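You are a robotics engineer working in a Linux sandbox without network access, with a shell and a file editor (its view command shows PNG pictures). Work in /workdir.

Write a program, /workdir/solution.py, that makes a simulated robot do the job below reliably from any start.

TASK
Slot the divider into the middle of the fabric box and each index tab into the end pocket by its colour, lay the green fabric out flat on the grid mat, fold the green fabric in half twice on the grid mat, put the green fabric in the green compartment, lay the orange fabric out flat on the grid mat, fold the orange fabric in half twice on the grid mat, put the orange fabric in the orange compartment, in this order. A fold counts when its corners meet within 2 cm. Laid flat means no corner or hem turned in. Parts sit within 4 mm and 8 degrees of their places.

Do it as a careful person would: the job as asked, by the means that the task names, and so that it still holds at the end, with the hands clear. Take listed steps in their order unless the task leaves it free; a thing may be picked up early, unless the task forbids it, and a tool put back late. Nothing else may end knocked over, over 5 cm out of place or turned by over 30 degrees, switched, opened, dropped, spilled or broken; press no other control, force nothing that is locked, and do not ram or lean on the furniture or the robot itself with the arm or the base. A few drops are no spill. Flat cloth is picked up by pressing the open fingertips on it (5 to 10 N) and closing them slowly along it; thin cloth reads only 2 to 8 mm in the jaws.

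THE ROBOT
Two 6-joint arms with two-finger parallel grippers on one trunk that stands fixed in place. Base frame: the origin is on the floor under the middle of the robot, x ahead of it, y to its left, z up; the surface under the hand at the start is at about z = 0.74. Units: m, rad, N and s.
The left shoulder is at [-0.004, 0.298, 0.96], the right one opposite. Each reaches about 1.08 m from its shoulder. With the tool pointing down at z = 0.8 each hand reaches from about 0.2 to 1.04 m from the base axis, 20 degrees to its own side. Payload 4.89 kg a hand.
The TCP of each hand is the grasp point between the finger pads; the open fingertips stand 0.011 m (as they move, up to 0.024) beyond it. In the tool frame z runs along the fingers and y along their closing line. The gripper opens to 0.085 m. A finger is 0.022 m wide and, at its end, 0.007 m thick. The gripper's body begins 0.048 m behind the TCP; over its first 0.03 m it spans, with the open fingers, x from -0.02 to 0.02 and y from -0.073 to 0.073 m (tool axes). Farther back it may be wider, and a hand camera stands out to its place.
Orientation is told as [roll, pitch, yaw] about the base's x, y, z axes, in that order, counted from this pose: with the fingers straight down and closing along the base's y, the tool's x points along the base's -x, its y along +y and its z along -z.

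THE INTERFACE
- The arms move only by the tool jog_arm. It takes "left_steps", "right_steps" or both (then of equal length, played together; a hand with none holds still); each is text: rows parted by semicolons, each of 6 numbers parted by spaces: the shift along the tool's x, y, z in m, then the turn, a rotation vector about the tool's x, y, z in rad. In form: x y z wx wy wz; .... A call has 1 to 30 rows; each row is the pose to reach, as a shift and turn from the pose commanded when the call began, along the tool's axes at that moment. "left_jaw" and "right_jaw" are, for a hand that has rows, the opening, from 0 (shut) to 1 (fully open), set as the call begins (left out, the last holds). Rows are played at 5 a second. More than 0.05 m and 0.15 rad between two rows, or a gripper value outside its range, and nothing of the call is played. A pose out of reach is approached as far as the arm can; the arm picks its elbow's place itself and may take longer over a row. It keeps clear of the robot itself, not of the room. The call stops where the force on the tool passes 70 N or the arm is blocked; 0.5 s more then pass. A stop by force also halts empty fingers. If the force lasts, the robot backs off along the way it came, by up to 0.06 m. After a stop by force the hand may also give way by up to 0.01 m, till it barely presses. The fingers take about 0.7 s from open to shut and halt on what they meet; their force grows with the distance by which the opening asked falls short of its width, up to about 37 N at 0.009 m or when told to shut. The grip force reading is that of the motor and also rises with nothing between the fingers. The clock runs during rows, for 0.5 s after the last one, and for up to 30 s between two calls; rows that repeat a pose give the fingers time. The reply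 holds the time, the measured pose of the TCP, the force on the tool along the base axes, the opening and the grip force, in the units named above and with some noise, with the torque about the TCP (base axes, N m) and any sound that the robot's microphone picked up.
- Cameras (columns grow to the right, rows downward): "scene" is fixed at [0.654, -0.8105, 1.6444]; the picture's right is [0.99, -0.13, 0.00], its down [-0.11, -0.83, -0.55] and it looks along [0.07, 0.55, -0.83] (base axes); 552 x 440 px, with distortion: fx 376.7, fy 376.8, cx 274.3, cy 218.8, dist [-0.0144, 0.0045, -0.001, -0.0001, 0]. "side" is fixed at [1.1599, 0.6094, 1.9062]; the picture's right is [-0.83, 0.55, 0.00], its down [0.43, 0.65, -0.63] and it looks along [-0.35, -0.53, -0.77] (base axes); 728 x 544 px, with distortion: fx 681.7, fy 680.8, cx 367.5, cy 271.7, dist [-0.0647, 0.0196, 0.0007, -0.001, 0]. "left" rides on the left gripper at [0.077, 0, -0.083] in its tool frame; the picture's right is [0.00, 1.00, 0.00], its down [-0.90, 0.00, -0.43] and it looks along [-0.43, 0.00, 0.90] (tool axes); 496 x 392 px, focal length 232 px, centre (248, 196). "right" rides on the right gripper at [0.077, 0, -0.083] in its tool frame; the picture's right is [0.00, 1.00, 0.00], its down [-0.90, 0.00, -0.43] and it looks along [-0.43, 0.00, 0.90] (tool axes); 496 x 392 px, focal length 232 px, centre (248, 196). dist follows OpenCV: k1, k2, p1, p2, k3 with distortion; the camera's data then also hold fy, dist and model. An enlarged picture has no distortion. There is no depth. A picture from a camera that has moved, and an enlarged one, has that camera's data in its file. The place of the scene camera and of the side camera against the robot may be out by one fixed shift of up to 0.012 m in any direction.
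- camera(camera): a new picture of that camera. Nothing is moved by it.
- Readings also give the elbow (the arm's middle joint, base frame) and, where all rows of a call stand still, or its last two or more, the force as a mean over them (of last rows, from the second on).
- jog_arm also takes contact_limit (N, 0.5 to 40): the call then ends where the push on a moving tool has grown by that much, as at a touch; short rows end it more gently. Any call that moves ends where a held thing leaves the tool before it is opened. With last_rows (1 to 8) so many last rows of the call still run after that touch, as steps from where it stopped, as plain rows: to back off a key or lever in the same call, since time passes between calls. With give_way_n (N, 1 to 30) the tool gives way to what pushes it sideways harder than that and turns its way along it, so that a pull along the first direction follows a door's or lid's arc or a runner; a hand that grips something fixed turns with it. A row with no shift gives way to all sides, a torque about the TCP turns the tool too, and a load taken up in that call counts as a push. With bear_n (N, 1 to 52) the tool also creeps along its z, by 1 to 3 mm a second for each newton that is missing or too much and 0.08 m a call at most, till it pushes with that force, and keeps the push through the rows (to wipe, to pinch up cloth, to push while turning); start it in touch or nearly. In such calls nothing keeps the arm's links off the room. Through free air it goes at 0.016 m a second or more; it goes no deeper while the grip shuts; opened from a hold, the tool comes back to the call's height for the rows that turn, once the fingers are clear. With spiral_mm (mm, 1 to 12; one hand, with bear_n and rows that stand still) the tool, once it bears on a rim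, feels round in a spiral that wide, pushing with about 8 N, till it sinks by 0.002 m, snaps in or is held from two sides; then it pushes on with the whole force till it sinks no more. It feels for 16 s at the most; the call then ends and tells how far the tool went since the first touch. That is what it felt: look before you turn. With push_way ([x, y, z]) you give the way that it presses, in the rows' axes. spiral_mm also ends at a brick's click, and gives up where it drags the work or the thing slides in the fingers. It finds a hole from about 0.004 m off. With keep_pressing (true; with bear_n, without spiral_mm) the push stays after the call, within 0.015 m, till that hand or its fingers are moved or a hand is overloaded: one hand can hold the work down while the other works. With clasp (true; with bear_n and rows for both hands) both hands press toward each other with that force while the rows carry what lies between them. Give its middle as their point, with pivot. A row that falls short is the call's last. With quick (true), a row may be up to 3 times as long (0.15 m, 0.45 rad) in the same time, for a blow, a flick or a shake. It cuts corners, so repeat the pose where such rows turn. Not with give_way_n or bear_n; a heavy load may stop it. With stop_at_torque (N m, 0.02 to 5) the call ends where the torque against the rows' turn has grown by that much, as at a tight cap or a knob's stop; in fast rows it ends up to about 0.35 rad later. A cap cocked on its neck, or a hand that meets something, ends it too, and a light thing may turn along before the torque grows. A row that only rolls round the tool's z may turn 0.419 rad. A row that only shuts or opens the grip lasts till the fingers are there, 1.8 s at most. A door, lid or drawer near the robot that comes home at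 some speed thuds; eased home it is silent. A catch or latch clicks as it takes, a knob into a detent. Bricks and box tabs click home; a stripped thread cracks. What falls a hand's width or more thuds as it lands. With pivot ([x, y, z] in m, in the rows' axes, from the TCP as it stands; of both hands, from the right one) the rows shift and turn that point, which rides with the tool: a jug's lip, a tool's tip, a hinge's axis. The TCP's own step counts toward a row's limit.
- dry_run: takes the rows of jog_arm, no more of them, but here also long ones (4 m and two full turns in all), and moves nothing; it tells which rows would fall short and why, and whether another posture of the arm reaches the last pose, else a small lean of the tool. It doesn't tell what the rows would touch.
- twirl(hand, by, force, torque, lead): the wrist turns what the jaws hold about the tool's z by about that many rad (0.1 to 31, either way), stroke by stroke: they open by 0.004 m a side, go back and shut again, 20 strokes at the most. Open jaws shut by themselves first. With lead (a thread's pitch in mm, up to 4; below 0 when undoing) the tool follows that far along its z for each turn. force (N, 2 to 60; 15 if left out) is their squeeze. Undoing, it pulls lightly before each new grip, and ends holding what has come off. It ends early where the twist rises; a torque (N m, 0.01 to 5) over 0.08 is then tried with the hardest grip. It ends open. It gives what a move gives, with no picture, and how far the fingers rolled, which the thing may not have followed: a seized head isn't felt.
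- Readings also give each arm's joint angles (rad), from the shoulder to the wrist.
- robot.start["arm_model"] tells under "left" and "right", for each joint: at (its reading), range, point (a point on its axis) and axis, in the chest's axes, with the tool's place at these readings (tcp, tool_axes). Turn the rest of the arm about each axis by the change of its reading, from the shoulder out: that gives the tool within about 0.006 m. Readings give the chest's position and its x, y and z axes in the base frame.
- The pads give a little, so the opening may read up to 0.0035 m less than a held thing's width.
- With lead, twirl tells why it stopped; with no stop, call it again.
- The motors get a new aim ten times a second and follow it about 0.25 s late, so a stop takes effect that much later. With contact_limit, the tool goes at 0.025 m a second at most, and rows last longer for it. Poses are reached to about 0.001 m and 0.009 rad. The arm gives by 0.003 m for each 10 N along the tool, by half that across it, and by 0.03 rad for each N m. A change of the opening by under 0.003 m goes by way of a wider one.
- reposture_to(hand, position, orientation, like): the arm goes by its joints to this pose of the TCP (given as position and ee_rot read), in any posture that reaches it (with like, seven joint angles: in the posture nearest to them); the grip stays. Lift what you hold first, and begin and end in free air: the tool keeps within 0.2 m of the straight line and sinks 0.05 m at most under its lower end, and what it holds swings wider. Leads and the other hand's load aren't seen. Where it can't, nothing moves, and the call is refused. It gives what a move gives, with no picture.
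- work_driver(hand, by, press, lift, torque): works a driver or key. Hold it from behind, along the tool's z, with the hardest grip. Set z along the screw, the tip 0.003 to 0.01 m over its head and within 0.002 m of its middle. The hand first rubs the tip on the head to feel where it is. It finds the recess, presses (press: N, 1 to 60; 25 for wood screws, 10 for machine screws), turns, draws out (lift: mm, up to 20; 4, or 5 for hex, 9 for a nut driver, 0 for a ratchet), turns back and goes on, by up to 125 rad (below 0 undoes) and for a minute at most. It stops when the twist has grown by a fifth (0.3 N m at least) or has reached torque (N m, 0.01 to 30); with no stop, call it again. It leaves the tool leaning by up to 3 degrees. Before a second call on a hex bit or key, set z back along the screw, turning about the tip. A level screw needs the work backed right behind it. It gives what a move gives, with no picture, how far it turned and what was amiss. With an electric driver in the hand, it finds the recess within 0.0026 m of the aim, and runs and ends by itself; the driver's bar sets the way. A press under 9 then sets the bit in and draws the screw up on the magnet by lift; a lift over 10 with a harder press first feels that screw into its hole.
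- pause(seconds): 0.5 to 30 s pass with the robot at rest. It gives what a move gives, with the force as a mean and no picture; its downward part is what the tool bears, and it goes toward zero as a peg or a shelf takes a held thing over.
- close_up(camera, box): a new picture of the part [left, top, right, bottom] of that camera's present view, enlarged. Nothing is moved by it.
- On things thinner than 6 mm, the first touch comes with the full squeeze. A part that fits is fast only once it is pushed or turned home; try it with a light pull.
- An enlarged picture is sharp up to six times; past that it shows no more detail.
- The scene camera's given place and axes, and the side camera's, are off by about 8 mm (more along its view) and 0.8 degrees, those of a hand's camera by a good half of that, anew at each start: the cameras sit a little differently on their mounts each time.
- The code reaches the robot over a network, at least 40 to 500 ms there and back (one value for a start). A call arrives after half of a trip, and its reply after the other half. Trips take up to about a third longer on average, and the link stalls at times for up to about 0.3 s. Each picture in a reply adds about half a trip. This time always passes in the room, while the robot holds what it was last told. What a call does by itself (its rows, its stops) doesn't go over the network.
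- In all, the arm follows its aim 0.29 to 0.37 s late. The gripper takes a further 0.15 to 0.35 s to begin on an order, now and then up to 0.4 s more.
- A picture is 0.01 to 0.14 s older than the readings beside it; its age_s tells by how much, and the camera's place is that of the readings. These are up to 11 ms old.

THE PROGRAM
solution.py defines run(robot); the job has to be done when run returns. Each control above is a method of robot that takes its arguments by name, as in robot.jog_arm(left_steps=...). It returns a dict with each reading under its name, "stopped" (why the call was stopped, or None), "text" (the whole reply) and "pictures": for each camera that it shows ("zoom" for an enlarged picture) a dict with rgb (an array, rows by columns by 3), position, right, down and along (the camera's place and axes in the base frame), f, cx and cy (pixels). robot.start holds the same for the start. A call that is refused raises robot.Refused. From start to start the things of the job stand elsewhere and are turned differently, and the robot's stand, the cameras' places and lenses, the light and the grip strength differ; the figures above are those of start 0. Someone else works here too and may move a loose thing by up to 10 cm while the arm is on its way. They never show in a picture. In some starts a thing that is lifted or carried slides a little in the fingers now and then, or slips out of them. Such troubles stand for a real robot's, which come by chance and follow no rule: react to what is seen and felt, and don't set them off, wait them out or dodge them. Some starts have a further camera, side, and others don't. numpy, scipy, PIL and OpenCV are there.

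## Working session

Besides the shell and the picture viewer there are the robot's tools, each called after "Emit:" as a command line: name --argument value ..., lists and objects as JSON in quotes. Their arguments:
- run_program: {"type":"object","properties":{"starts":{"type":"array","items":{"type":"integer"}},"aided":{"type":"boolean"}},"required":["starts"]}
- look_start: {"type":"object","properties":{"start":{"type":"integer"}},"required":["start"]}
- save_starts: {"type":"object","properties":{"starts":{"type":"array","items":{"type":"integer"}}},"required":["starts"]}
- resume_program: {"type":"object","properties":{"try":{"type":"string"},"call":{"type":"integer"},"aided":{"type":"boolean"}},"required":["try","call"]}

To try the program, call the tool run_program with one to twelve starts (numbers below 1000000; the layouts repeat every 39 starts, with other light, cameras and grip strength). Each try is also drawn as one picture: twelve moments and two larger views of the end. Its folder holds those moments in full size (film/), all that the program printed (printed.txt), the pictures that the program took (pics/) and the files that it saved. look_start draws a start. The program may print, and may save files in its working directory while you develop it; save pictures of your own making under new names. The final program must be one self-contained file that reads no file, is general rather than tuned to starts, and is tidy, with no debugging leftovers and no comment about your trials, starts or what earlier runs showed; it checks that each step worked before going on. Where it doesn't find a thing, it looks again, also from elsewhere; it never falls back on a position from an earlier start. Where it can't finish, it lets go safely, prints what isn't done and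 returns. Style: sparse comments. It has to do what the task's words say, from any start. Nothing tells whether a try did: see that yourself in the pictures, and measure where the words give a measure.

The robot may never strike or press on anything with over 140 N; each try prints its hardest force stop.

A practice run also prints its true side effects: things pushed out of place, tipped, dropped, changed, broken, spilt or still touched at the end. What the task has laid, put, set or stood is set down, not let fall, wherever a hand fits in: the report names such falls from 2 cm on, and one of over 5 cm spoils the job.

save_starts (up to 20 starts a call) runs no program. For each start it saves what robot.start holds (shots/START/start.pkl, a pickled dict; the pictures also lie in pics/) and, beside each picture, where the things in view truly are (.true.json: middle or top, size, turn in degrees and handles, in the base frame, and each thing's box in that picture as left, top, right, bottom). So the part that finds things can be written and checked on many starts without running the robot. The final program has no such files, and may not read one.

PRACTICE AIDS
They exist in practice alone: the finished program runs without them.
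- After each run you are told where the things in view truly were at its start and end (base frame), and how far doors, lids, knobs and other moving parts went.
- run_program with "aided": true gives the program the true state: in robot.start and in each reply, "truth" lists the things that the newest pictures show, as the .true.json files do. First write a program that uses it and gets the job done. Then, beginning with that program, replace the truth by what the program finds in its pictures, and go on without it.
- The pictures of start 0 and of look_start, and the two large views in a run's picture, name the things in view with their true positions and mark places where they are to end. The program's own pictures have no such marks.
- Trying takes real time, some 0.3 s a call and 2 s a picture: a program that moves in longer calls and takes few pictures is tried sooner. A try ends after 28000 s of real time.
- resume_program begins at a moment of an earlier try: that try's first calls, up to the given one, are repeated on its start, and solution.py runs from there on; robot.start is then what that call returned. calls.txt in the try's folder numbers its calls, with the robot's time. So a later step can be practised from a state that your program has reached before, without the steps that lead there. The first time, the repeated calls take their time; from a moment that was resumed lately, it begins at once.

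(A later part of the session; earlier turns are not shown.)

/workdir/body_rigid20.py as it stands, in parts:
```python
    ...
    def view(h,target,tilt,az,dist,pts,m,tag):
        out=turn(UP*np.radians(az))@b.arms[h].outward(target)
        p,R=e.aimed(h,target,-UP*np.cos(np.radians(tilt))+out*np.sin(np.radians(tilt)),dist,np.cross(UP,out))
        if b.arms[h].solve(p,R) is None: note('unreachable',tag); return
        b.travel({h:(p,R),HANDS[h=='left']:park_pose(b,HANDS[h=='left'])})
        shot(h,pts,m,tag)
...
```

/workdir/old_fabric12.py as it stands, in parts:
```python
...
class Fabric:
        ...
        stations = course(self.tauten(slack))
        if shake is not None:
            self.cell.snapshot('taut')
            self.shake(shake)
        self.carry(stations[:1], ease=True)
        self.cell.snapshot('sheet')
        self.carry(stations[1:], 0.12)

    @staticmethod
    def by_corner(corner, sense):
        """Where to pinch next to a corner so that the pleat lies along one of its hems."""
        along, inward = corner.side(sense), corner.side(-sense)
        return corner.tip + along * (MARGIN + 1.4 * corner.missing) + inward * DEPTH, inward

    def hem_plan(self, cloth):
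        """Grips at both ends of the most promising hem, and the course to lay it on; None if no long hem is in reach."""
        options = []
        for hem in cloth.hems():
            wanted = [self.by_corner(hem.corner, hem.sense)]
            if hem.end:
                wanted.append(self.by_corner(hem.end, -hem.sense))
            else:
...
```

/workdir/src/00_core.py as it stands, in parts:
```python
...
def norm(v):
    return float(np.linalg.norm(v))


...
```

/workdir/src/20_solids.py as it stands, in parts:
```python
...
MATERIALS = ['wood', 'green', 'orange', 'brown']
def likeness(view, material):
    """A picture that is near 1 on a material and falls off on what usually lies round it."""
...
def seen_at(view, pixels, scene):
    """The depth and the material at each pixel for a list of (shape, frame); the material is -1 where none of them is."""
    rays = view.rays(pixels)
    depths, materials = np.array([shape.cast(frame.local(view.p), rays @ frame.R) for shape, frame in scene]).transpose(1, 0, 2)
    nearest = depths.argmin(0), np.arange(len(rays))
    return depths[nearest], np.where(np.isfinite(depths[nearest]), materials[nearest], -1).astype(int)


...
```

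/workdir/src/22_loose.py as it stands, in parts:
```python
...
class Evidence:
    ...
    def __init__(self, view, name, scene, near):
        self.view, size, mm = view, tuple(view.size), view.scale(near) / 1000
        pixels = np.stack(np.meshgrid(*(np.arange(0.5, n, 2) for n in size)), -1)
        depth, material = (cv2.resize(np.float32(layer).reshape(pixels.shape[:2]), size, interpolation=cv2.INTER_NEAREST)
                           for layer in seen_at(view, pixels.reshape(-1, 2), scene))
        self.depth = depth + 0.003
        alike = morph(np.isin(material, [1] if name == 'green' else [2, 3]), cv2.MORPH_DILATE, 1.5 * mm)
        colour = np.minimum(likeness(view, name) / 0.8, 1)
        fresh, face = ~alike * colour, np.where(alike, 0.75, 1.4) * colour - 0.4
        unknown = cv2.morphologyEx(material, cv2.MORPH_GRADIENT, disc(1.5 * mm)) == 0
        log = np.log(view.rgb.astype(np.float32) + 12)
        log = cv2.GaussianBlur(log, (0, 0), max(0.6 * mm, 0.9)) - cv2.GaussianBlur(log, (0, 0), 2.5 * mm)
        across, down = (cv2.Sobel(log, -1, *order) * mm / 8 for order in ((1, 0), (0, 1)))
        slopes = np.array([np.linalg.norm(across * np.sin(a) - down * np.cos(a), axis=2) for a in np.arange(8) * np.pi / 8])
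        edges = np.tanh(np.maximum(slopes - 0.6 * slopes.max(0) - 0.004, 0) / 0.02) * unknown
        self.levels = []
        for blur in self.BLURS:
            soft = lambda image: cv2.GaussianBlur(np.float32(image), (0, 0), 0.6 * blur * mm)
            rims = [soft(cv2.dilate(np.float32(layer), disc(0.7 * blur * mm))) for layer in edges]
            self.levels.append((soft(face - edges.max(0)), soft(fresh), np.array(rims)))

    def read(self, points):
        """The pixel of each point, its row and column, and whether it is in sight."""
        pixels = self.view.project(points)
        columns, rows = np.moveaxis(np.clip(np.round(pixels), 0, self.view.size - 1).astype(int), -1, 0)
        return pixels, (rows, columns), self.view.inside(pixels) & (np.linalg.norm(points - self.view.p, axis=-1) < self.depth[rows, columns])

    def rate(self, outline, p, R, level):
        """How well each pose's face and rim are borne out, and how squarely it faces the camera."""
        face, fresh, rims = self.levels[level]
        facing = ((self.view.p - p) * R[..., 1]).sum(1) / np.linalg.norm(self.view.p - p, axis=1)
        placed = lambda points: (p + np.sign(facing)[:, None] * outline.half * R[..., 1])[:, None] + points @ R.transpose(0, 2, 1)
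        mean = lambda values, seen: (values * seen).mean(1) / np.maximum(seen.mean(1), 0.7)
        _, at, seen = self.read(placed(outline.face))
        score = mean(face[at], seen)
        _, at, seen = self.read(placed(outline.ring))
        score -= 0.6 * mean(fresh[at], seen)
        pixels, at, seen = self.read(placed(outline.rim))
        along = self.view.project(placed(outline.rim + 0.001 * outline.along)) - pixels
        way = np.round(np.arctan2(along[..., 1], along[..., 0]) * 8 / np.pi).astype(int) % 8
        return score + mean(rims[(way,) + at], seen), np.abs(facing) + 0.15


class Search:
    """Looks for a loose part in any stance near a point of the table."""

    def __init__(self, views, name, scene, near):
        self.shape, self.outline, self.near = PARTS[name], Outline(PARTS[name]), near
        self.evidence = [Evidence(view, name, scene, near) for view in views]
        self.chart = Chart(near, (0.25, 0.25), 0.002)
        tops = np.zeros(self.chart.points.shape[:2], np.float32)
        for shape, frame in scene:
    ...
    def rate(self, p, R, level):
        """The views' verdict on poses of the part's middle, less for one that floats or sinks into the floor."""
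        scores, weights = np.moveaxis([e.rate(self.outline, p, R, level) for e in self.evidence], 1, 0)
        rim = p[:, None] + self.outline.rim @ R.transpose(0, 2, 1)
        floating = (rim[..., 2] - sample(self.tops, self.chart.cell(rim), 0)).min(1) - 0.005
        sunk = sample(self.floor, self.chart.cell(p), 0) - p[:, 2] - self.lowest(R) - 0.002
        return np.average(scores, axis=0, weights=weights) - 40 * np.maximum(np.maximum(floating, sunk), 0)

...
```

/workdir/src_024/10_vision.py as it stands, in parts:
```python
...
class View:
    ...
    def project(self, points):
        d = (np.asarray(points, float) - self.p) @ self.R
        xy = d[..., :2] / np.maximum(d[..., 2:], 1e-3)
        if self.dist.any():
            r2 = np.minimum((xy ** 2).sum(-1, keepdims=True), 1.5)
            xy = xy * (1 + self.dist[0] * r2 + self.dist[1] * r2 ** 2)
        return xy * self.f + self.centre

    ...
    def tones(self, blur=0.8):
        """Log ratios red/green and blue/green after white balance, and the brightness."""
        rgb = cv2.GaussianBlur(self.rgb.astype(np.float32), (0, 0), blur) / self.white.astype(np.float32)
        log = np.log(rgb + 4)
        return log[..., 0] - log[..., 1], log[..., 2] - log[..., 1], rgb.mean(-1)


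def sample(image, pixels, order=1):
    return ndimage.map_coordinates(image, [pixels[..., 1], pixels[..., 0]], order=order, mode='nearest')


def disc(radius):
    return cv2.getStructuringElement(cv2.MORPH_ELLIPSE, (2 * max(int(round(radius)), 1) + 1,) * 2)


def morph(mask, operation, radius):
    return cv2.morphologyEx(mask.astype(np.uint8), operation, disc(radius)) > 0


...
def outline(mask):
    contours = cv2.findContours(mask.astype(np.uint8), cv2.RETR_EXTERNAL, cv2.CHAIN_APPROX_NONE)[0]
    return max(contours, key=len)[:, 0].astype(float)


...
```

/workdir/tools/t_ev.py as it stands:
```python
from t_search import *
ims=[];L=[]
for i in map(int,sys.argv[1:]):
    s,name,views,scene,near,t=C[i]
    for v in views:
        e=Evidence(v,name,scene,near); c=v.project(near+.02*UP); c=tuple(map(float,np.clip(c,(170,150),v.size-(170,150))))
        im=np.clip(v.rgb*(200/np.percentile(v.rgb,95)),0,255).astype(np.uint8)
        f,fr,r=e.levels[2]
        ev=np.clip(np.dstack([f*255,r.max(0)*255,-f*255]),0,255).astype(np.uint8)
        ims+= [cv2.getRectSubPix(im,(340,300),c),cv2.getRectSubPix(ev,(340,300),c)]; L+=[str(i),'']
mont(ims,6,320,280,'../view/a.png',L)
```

View /workdir/view/a.png

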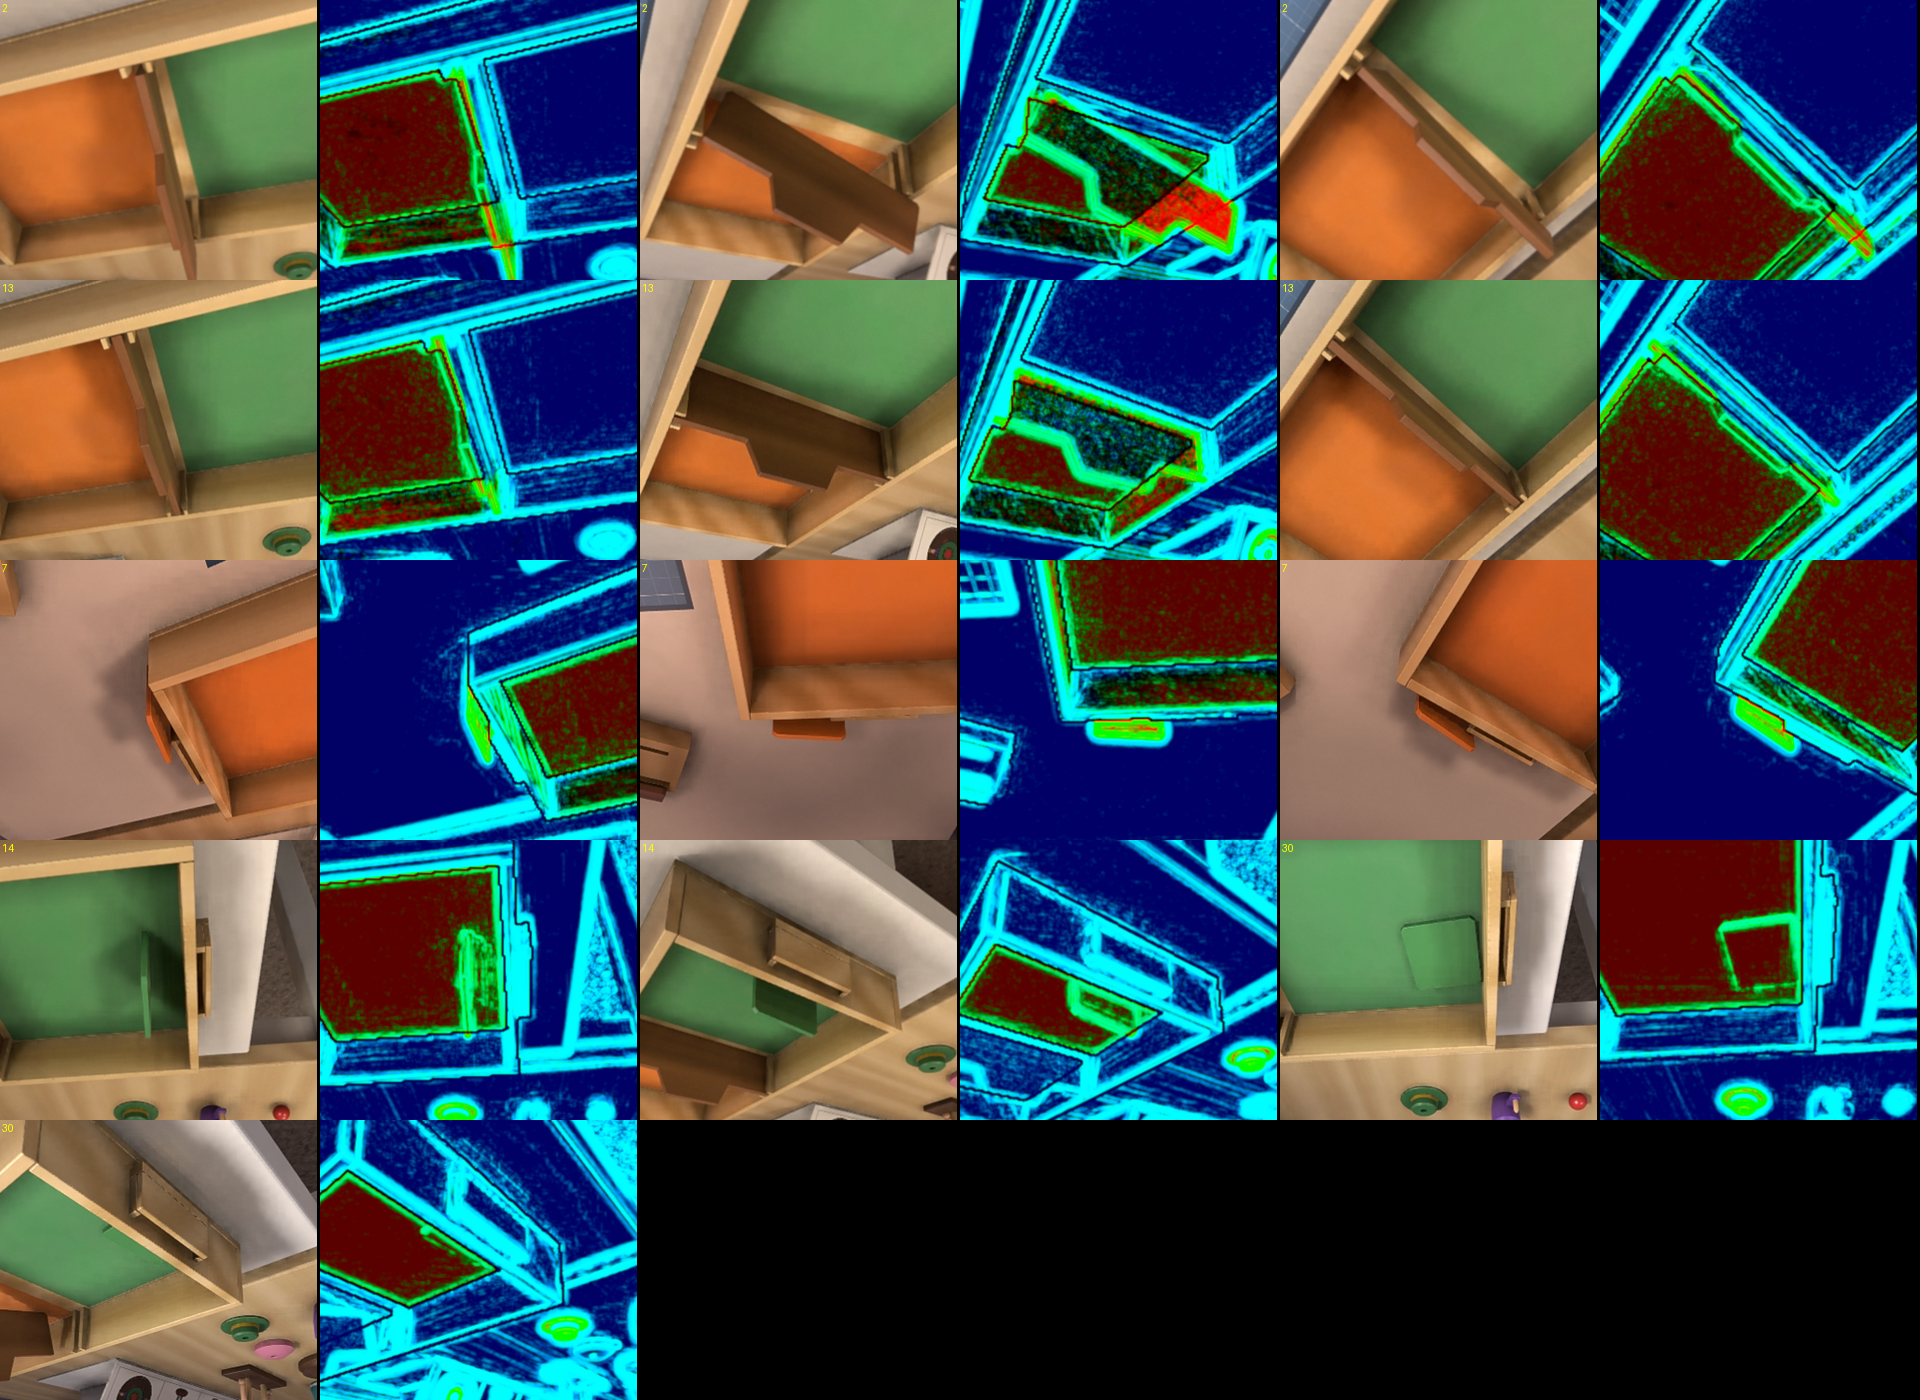

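```bash
cd /workdir/tools; cat > t_tone.py <<'E'
from t_search import *
for i,(s,name,views,scene,near,t) in enumerate(C):
    if name!='orange' or s not in ('0','3','6','9'): continue
    for v in views:
        px=np.stack(np.meshgrid(np.arange(2,v.size[0]-2,3.),np.arange(2,v.size[1]-2,3.)),-1).reshape(-1,2)
        d,m=seen_at(v,px,scene); r,b,l=(sample(x,px) for x in v.tones()); l=np.log((l+1)/150)
        print(s,*['%s %5d r%s b%s l%s'%(MATERIALS[mm][:2],(m==mm).sum(),*(np.percentile(x[m==mm],[10,50,90]).round(2) for x in (r,b,l))) for mm in (0,2,3) if (m==mm).sum()>100],sep='\n   ')
E
python3 t_tone.py | head -60
```

```text
0
   wo  3416 r[0.13 0.18 0.31] b[-0.48 -0.31 -0.25] l[-0.87 -0.45 -0.12]
   or  4229 r[0.51 0.53 0.55] b[-0.72 -0.68 -0.63] l[-0.81 -0.49 -0.37]
0
   wo  3714 r[0.12 0.28 0.41] b[-0.56 -0.4  -0.21] l[-1.2  -0.68 -0.22]
   or  5144 r[0.5  0.52 0.55] b[-0.7  -0.65 -0.59] l[-1.21 -0.56 -0.42]
0
   wo  2497 r[0.13 0.26 0.32] b[-0.51 -0.4  -0.27] l[-0.9  -0.51 -0.16]
   or  5549 r[0.51 0.53 0.55] b[-0.72 -0.69 -0.63] l[-0.93 -0.48 -0.36]
3
   wo  2773 r[0.17 0.28 0.34] b[-0.53 -0.41 -0.3 ] l[-1.03 -0.58 -0.32]
   or   308 r[0.42 0.54 0.55] b[-0.7  -0.66 -0.56] l[-1.2  -1.02 -0.91]
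3
   wo  1690 r[0.18 0.36 0.43] b[-0.59 -0.43 -0.27] l[-1.48 -0.93 -0.6 ]
   or  1072 r[0.53 0.56 0.6 ] b[-0.73 -0.65 -0.61] l[-1.53 -1.06 -0.75]
6
   wo  4520 r[0.02 0.18 0.3 ] b[-0.53 -0.31 -0.01] l[-1.27 -0.58 -0.42]
6
   wo  5733 r[0.01 0.13 0.28] b[-0.54 -0.2  -0.01] l[-1.42 -0.38 -0.21]
6
   wo  5254 r[0.01 0.16 0.28] b[-0.49 -0.25 -0.  ] l[-1.23 -0.47 -0.34]
9
   wo  5172 r[0.13 0.17 0.31] b[-0.52 -0.33 -0.25] l[-1.01 -0.49 -0.14]
   or  4263 r[0.52 0.54 0.57] b[-0.89 -0.74 -0.68] l[-1.07 -0.58 -0.4 ]
   br   753 r[0.3  0.41 0.52] b[-0.54 -0.46 -0.3 ] l[-1.39 -1.13 -0.64]
9
   wo  4189 r[0.11 0.27 0.39] b[-0.6  -0.43 -0.21] l[-1.24 -0.74 -0.21]
   or  5060 r[0.51 0.54 0.57] b[-0.81 -0.71 -0.64] l[-1.28 -0.67 -0.47]
   br  2262 r[0.27 0.31 0.37] b[-0.63 -0.59 -0.29] l[-1.27 -1.06 -0.72]
9
   wo  3295 r[0.13 0.24 0.32] b[-0.55 -0.42 -0.28] l[-1.04 -0.5  -0.15]
   or  6360 r[0.52 0.55 0.59] b[-0.84 -0.73 -0.67] l[-1.08 -0.62 -0.41]
   br   342 r[0.31 0.33 0.41] b[-0.48 -0.34 -0.31] l[-0.92 -0.72 -0.67]
```

```bash
cd /workdir; python3 - <<'E'
p='src/22_loose.py'; s=open(p).read()
old=s[s.index("        self.depth = depth + 0.003"):s.index("        across, down =")]
new='''        self.depth = depth + 0.003
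        colour, red = np.minimum(likeness(view, name) / 0.8, 1), view.tones()[0]
        alike = morph(material == MATERIALS.index(name), cv2.MORPH_DILATE, 1.5 * mm)
        if name == 'brown' and (material == 2).sum() > 3000:
            colour *= np.clip((np.percentile(red[material == 2], 70) - 0.05 - red) / 0.07, 0, 1)
        fresh, face = ~alike * colour, np.where(alike, 0.75, 1.4) * colour - 0.4
        folds = np.abs(cv2.Laplacian(np.float32(1 / coarse), -1)) * coarse.clip(0, 1) ** 2 * mm > 0.0005
        unknown = (cv2.morphologyEx(material, cv2.MORPH_GRADIENT, disc(2.2 * mm)) == 0) & ~morph(cv2.resize(np.uint8(folds), size), cv2.MORPH_DILATE, mm)
        log = np.log(view.rgb / view.white + 30, dtype=np.float32)
        log = cv2.GaussianBlur(log, (0, 0), max(0.6 * mm, 0.9)) - cv2.GaussianBlur(log, (0, 0), 2.0 * mm)
'''
s=s.replace(old,new)
s=s.replace('''        depth, material = (cv2.resize(np.float32(layer).reshape(pixels.shape[:2]), size, interpolation=cv2.INTER_NEAREST)
                           for layer in seen_at(view, pixels.reshape(-1, 2), scene))
''','''        coarse, material = (np.float32(layer).reshape(pixels.shape[:2]) for layer in seen_at(view, pixels.reshape(-1, 2), scene))
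        depth, material = (cv2.resize(layer, size, interpolation=cv2.INTER_NEAREST) for layer in (coarse, material))
''').replace("- 0.004, 0) / 0.02)","- 0.003, 0) / 0.015)")
open(p,'w').write(s)
E
cd tools; python3 t_ev.py 2 13 7 14 30
```

```text
(no output)
```

View /workdir/view/a.png

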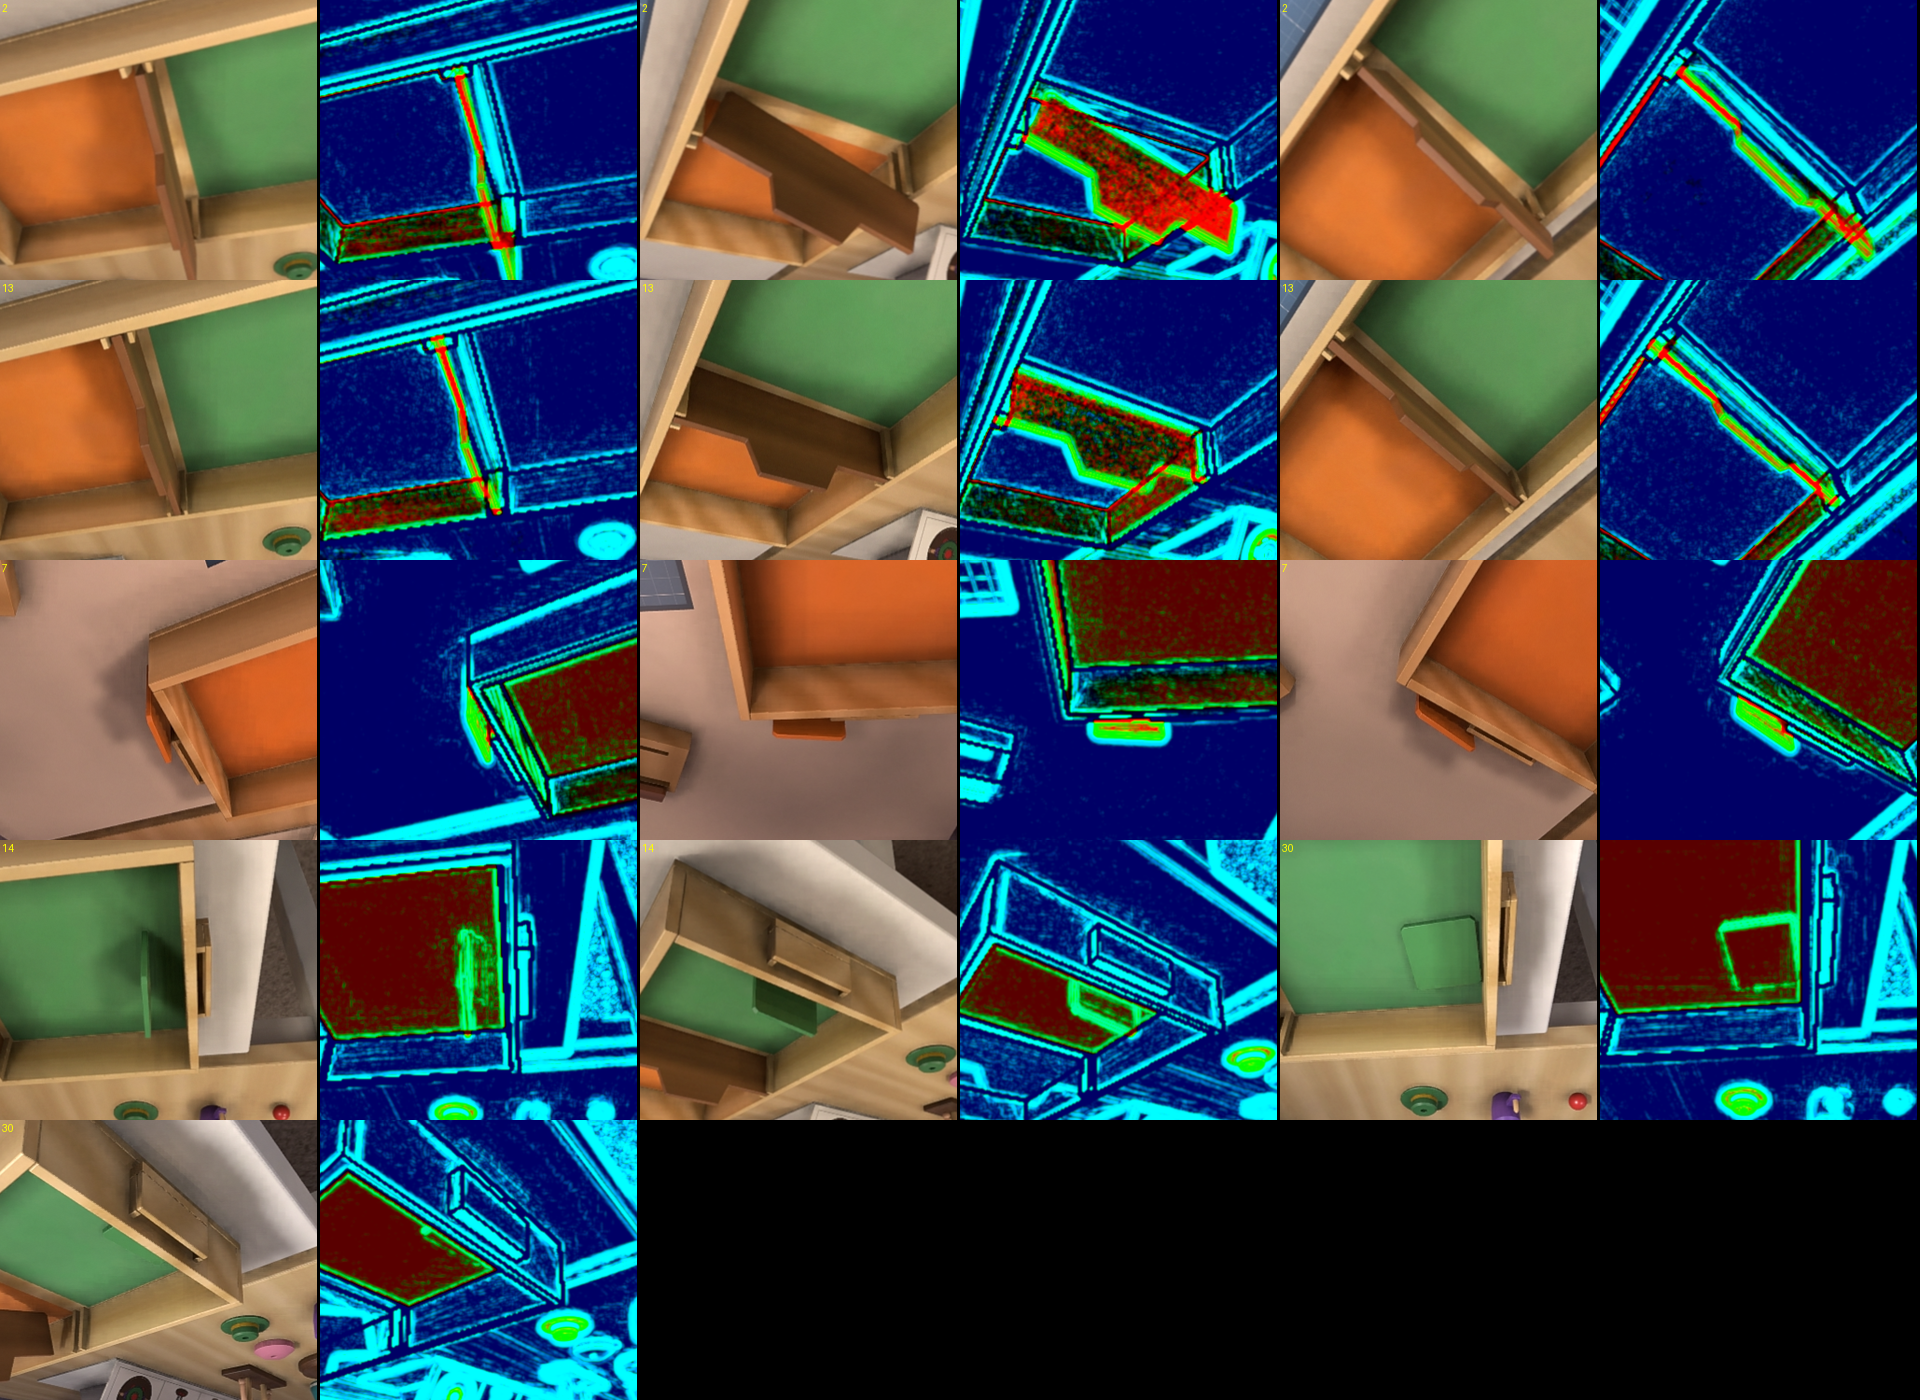

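```bash
cd /workdir; python3 - <<'E'
p='src/22_loose.py'; s=open(p).read()
old=s[s.index("        log = np.log(view.rgb / view.white"):s.index("        self.levels = []")]
new='''        log = np.log(view.rgb / view.white + 30, dtype=np.float32)
        sharp, broad = (self.slopes(cv2.GaussianBlur(log, (0, 0), blur)) * mm for blur in (max(0.6 * mm, 0.9), 2.0 * mm))
        edges = np.tanh(np.maximum(sharp - broad - 0.3 * sharp.max(0) - 0.002, 0) / 0.01) * unknown * cv2.dilate(np.float32(colour), disc(2 * mm))
'''
s=s.replace(old,new)
s=s.replace('''    def read(self, points):''','''    @staticmethod
    def slopes(image):
        across, down = (cv2.Sobel(image, -1, *order) / 8 for order in ((1, 0), (0, 1)))
        return np.array([np.linalg.norm(across * np.sin(a) - down * np.cos(a), axis=2) for a in np.arange(8) * np.pi / 8])

    def read(self, points):''')
old=s[s.index("        mean = lambda values, seen"):s.index("class Search")]
new='''        weighed = lambda values, seen: np.array([(values * seen).mean(1), seen.mean(1), np.ones(len(p))]) * (np.abs(facing) + 0.2)
        (_, inside, shown), (_, around, clear), (pixels, at, seen) = (self.read(placed(points)) for points in (outline.face, outline.ring, outline.rim))
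        along = self.view.project(placed(outline.rim + 0.001 * outline.along)) - pixels
        way = np.round(np.arctan2(along[..., 1], along[..., 0]) * 8 / np.pi).astype(int) % 8
        return np.array([weighed(face[inside], shown), weighed(-0.6 * fresh[around], clear), weighed(rims[(way,) + at], seen)])


'''
s=s.replace(old,new)
s=s.replace('''        scores, weights = np.moveaxis([e.rate(self.outline, p, R, level) for e in self.evidence], 1, 0)
''','''        worth, seen, whole = np.moveaxis(sum(e.rate(self.outline, p, R, level) for e in self.evidence), 1, 0)
''').replace("np.average(scores, axis=0, weights=weights) - 40","(1.3 * worth / (seen + 0.3 * whole)).sum(0) - 40")
open(p,'w').write(s)
E
cd tools; time OMP_NUM_THREADS=1 python3 t_search.py 0 2 3 7 11 13 14 16 18 21 23 26 27 29 30
```

```text
0 0 green err [ 2. -1. -0.] tilt 3/0 score [0.57 1.04 0.9 ] 10.6s
2 1 brown err [ 6.  4. -4.] tilt 15/17 score [0.23 0.86 0.66] 15.5s
3 1 green err [-2.  0. -1.] tilt 90/90 score [1.14 0.8  1.13] 10.6s
7 2 orange err [ 2. -1. -0.] tilt 86/0 score [0.49 1.24 0.47] 11.2s
11 4 green err [150. -67. 807.] tilt 74/90 score [0.   0.   0.46] 10.7s
13 5 brown err [ 8.  4. -2.] tilt 4/0 score [0.29 0.61 0.44] 15.3s
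14 5 green err [-2. -0.  1.] tilt 88/90 score [0.63 0.93 0.69] 7.7s
16 6 green err [-4. -1.  0.] tilt 90/90 score [1.   0.64 0.94] 11.3s
18 7 brown err [ 6.  3. -4.] tilt 14/16 score [0.29 0.78 0.63] 15.0s
21 9 green err [ 2. -0. -2.] tilt 0/0 score [0.6  0.97 0.87] 11.1s
23 10 brown err [ 1.  1. -1.] tilt 18/19 score [0.54 1.23 1.11] 14.7s
26 11 brown err [ 3. -6. -1.] tilt 1/0 score [0.22 1.09 0.9 ] 13.9s
27 11 green err [-1. -1. -2.] tilt 90/90 score [0.59 1.08 0.99] 9.7s
29 14 brown err [ 3.  2. -3.] tilt 15/17 score [0.45 1.06 0.78] 10.5s
30 14 green err [-1.  1. -2.] tilt 90/90 score [1.06 0.72 0.95] 5.8s
real	1m36.852s
user	2m54.011s
sys	0m2.362s
```

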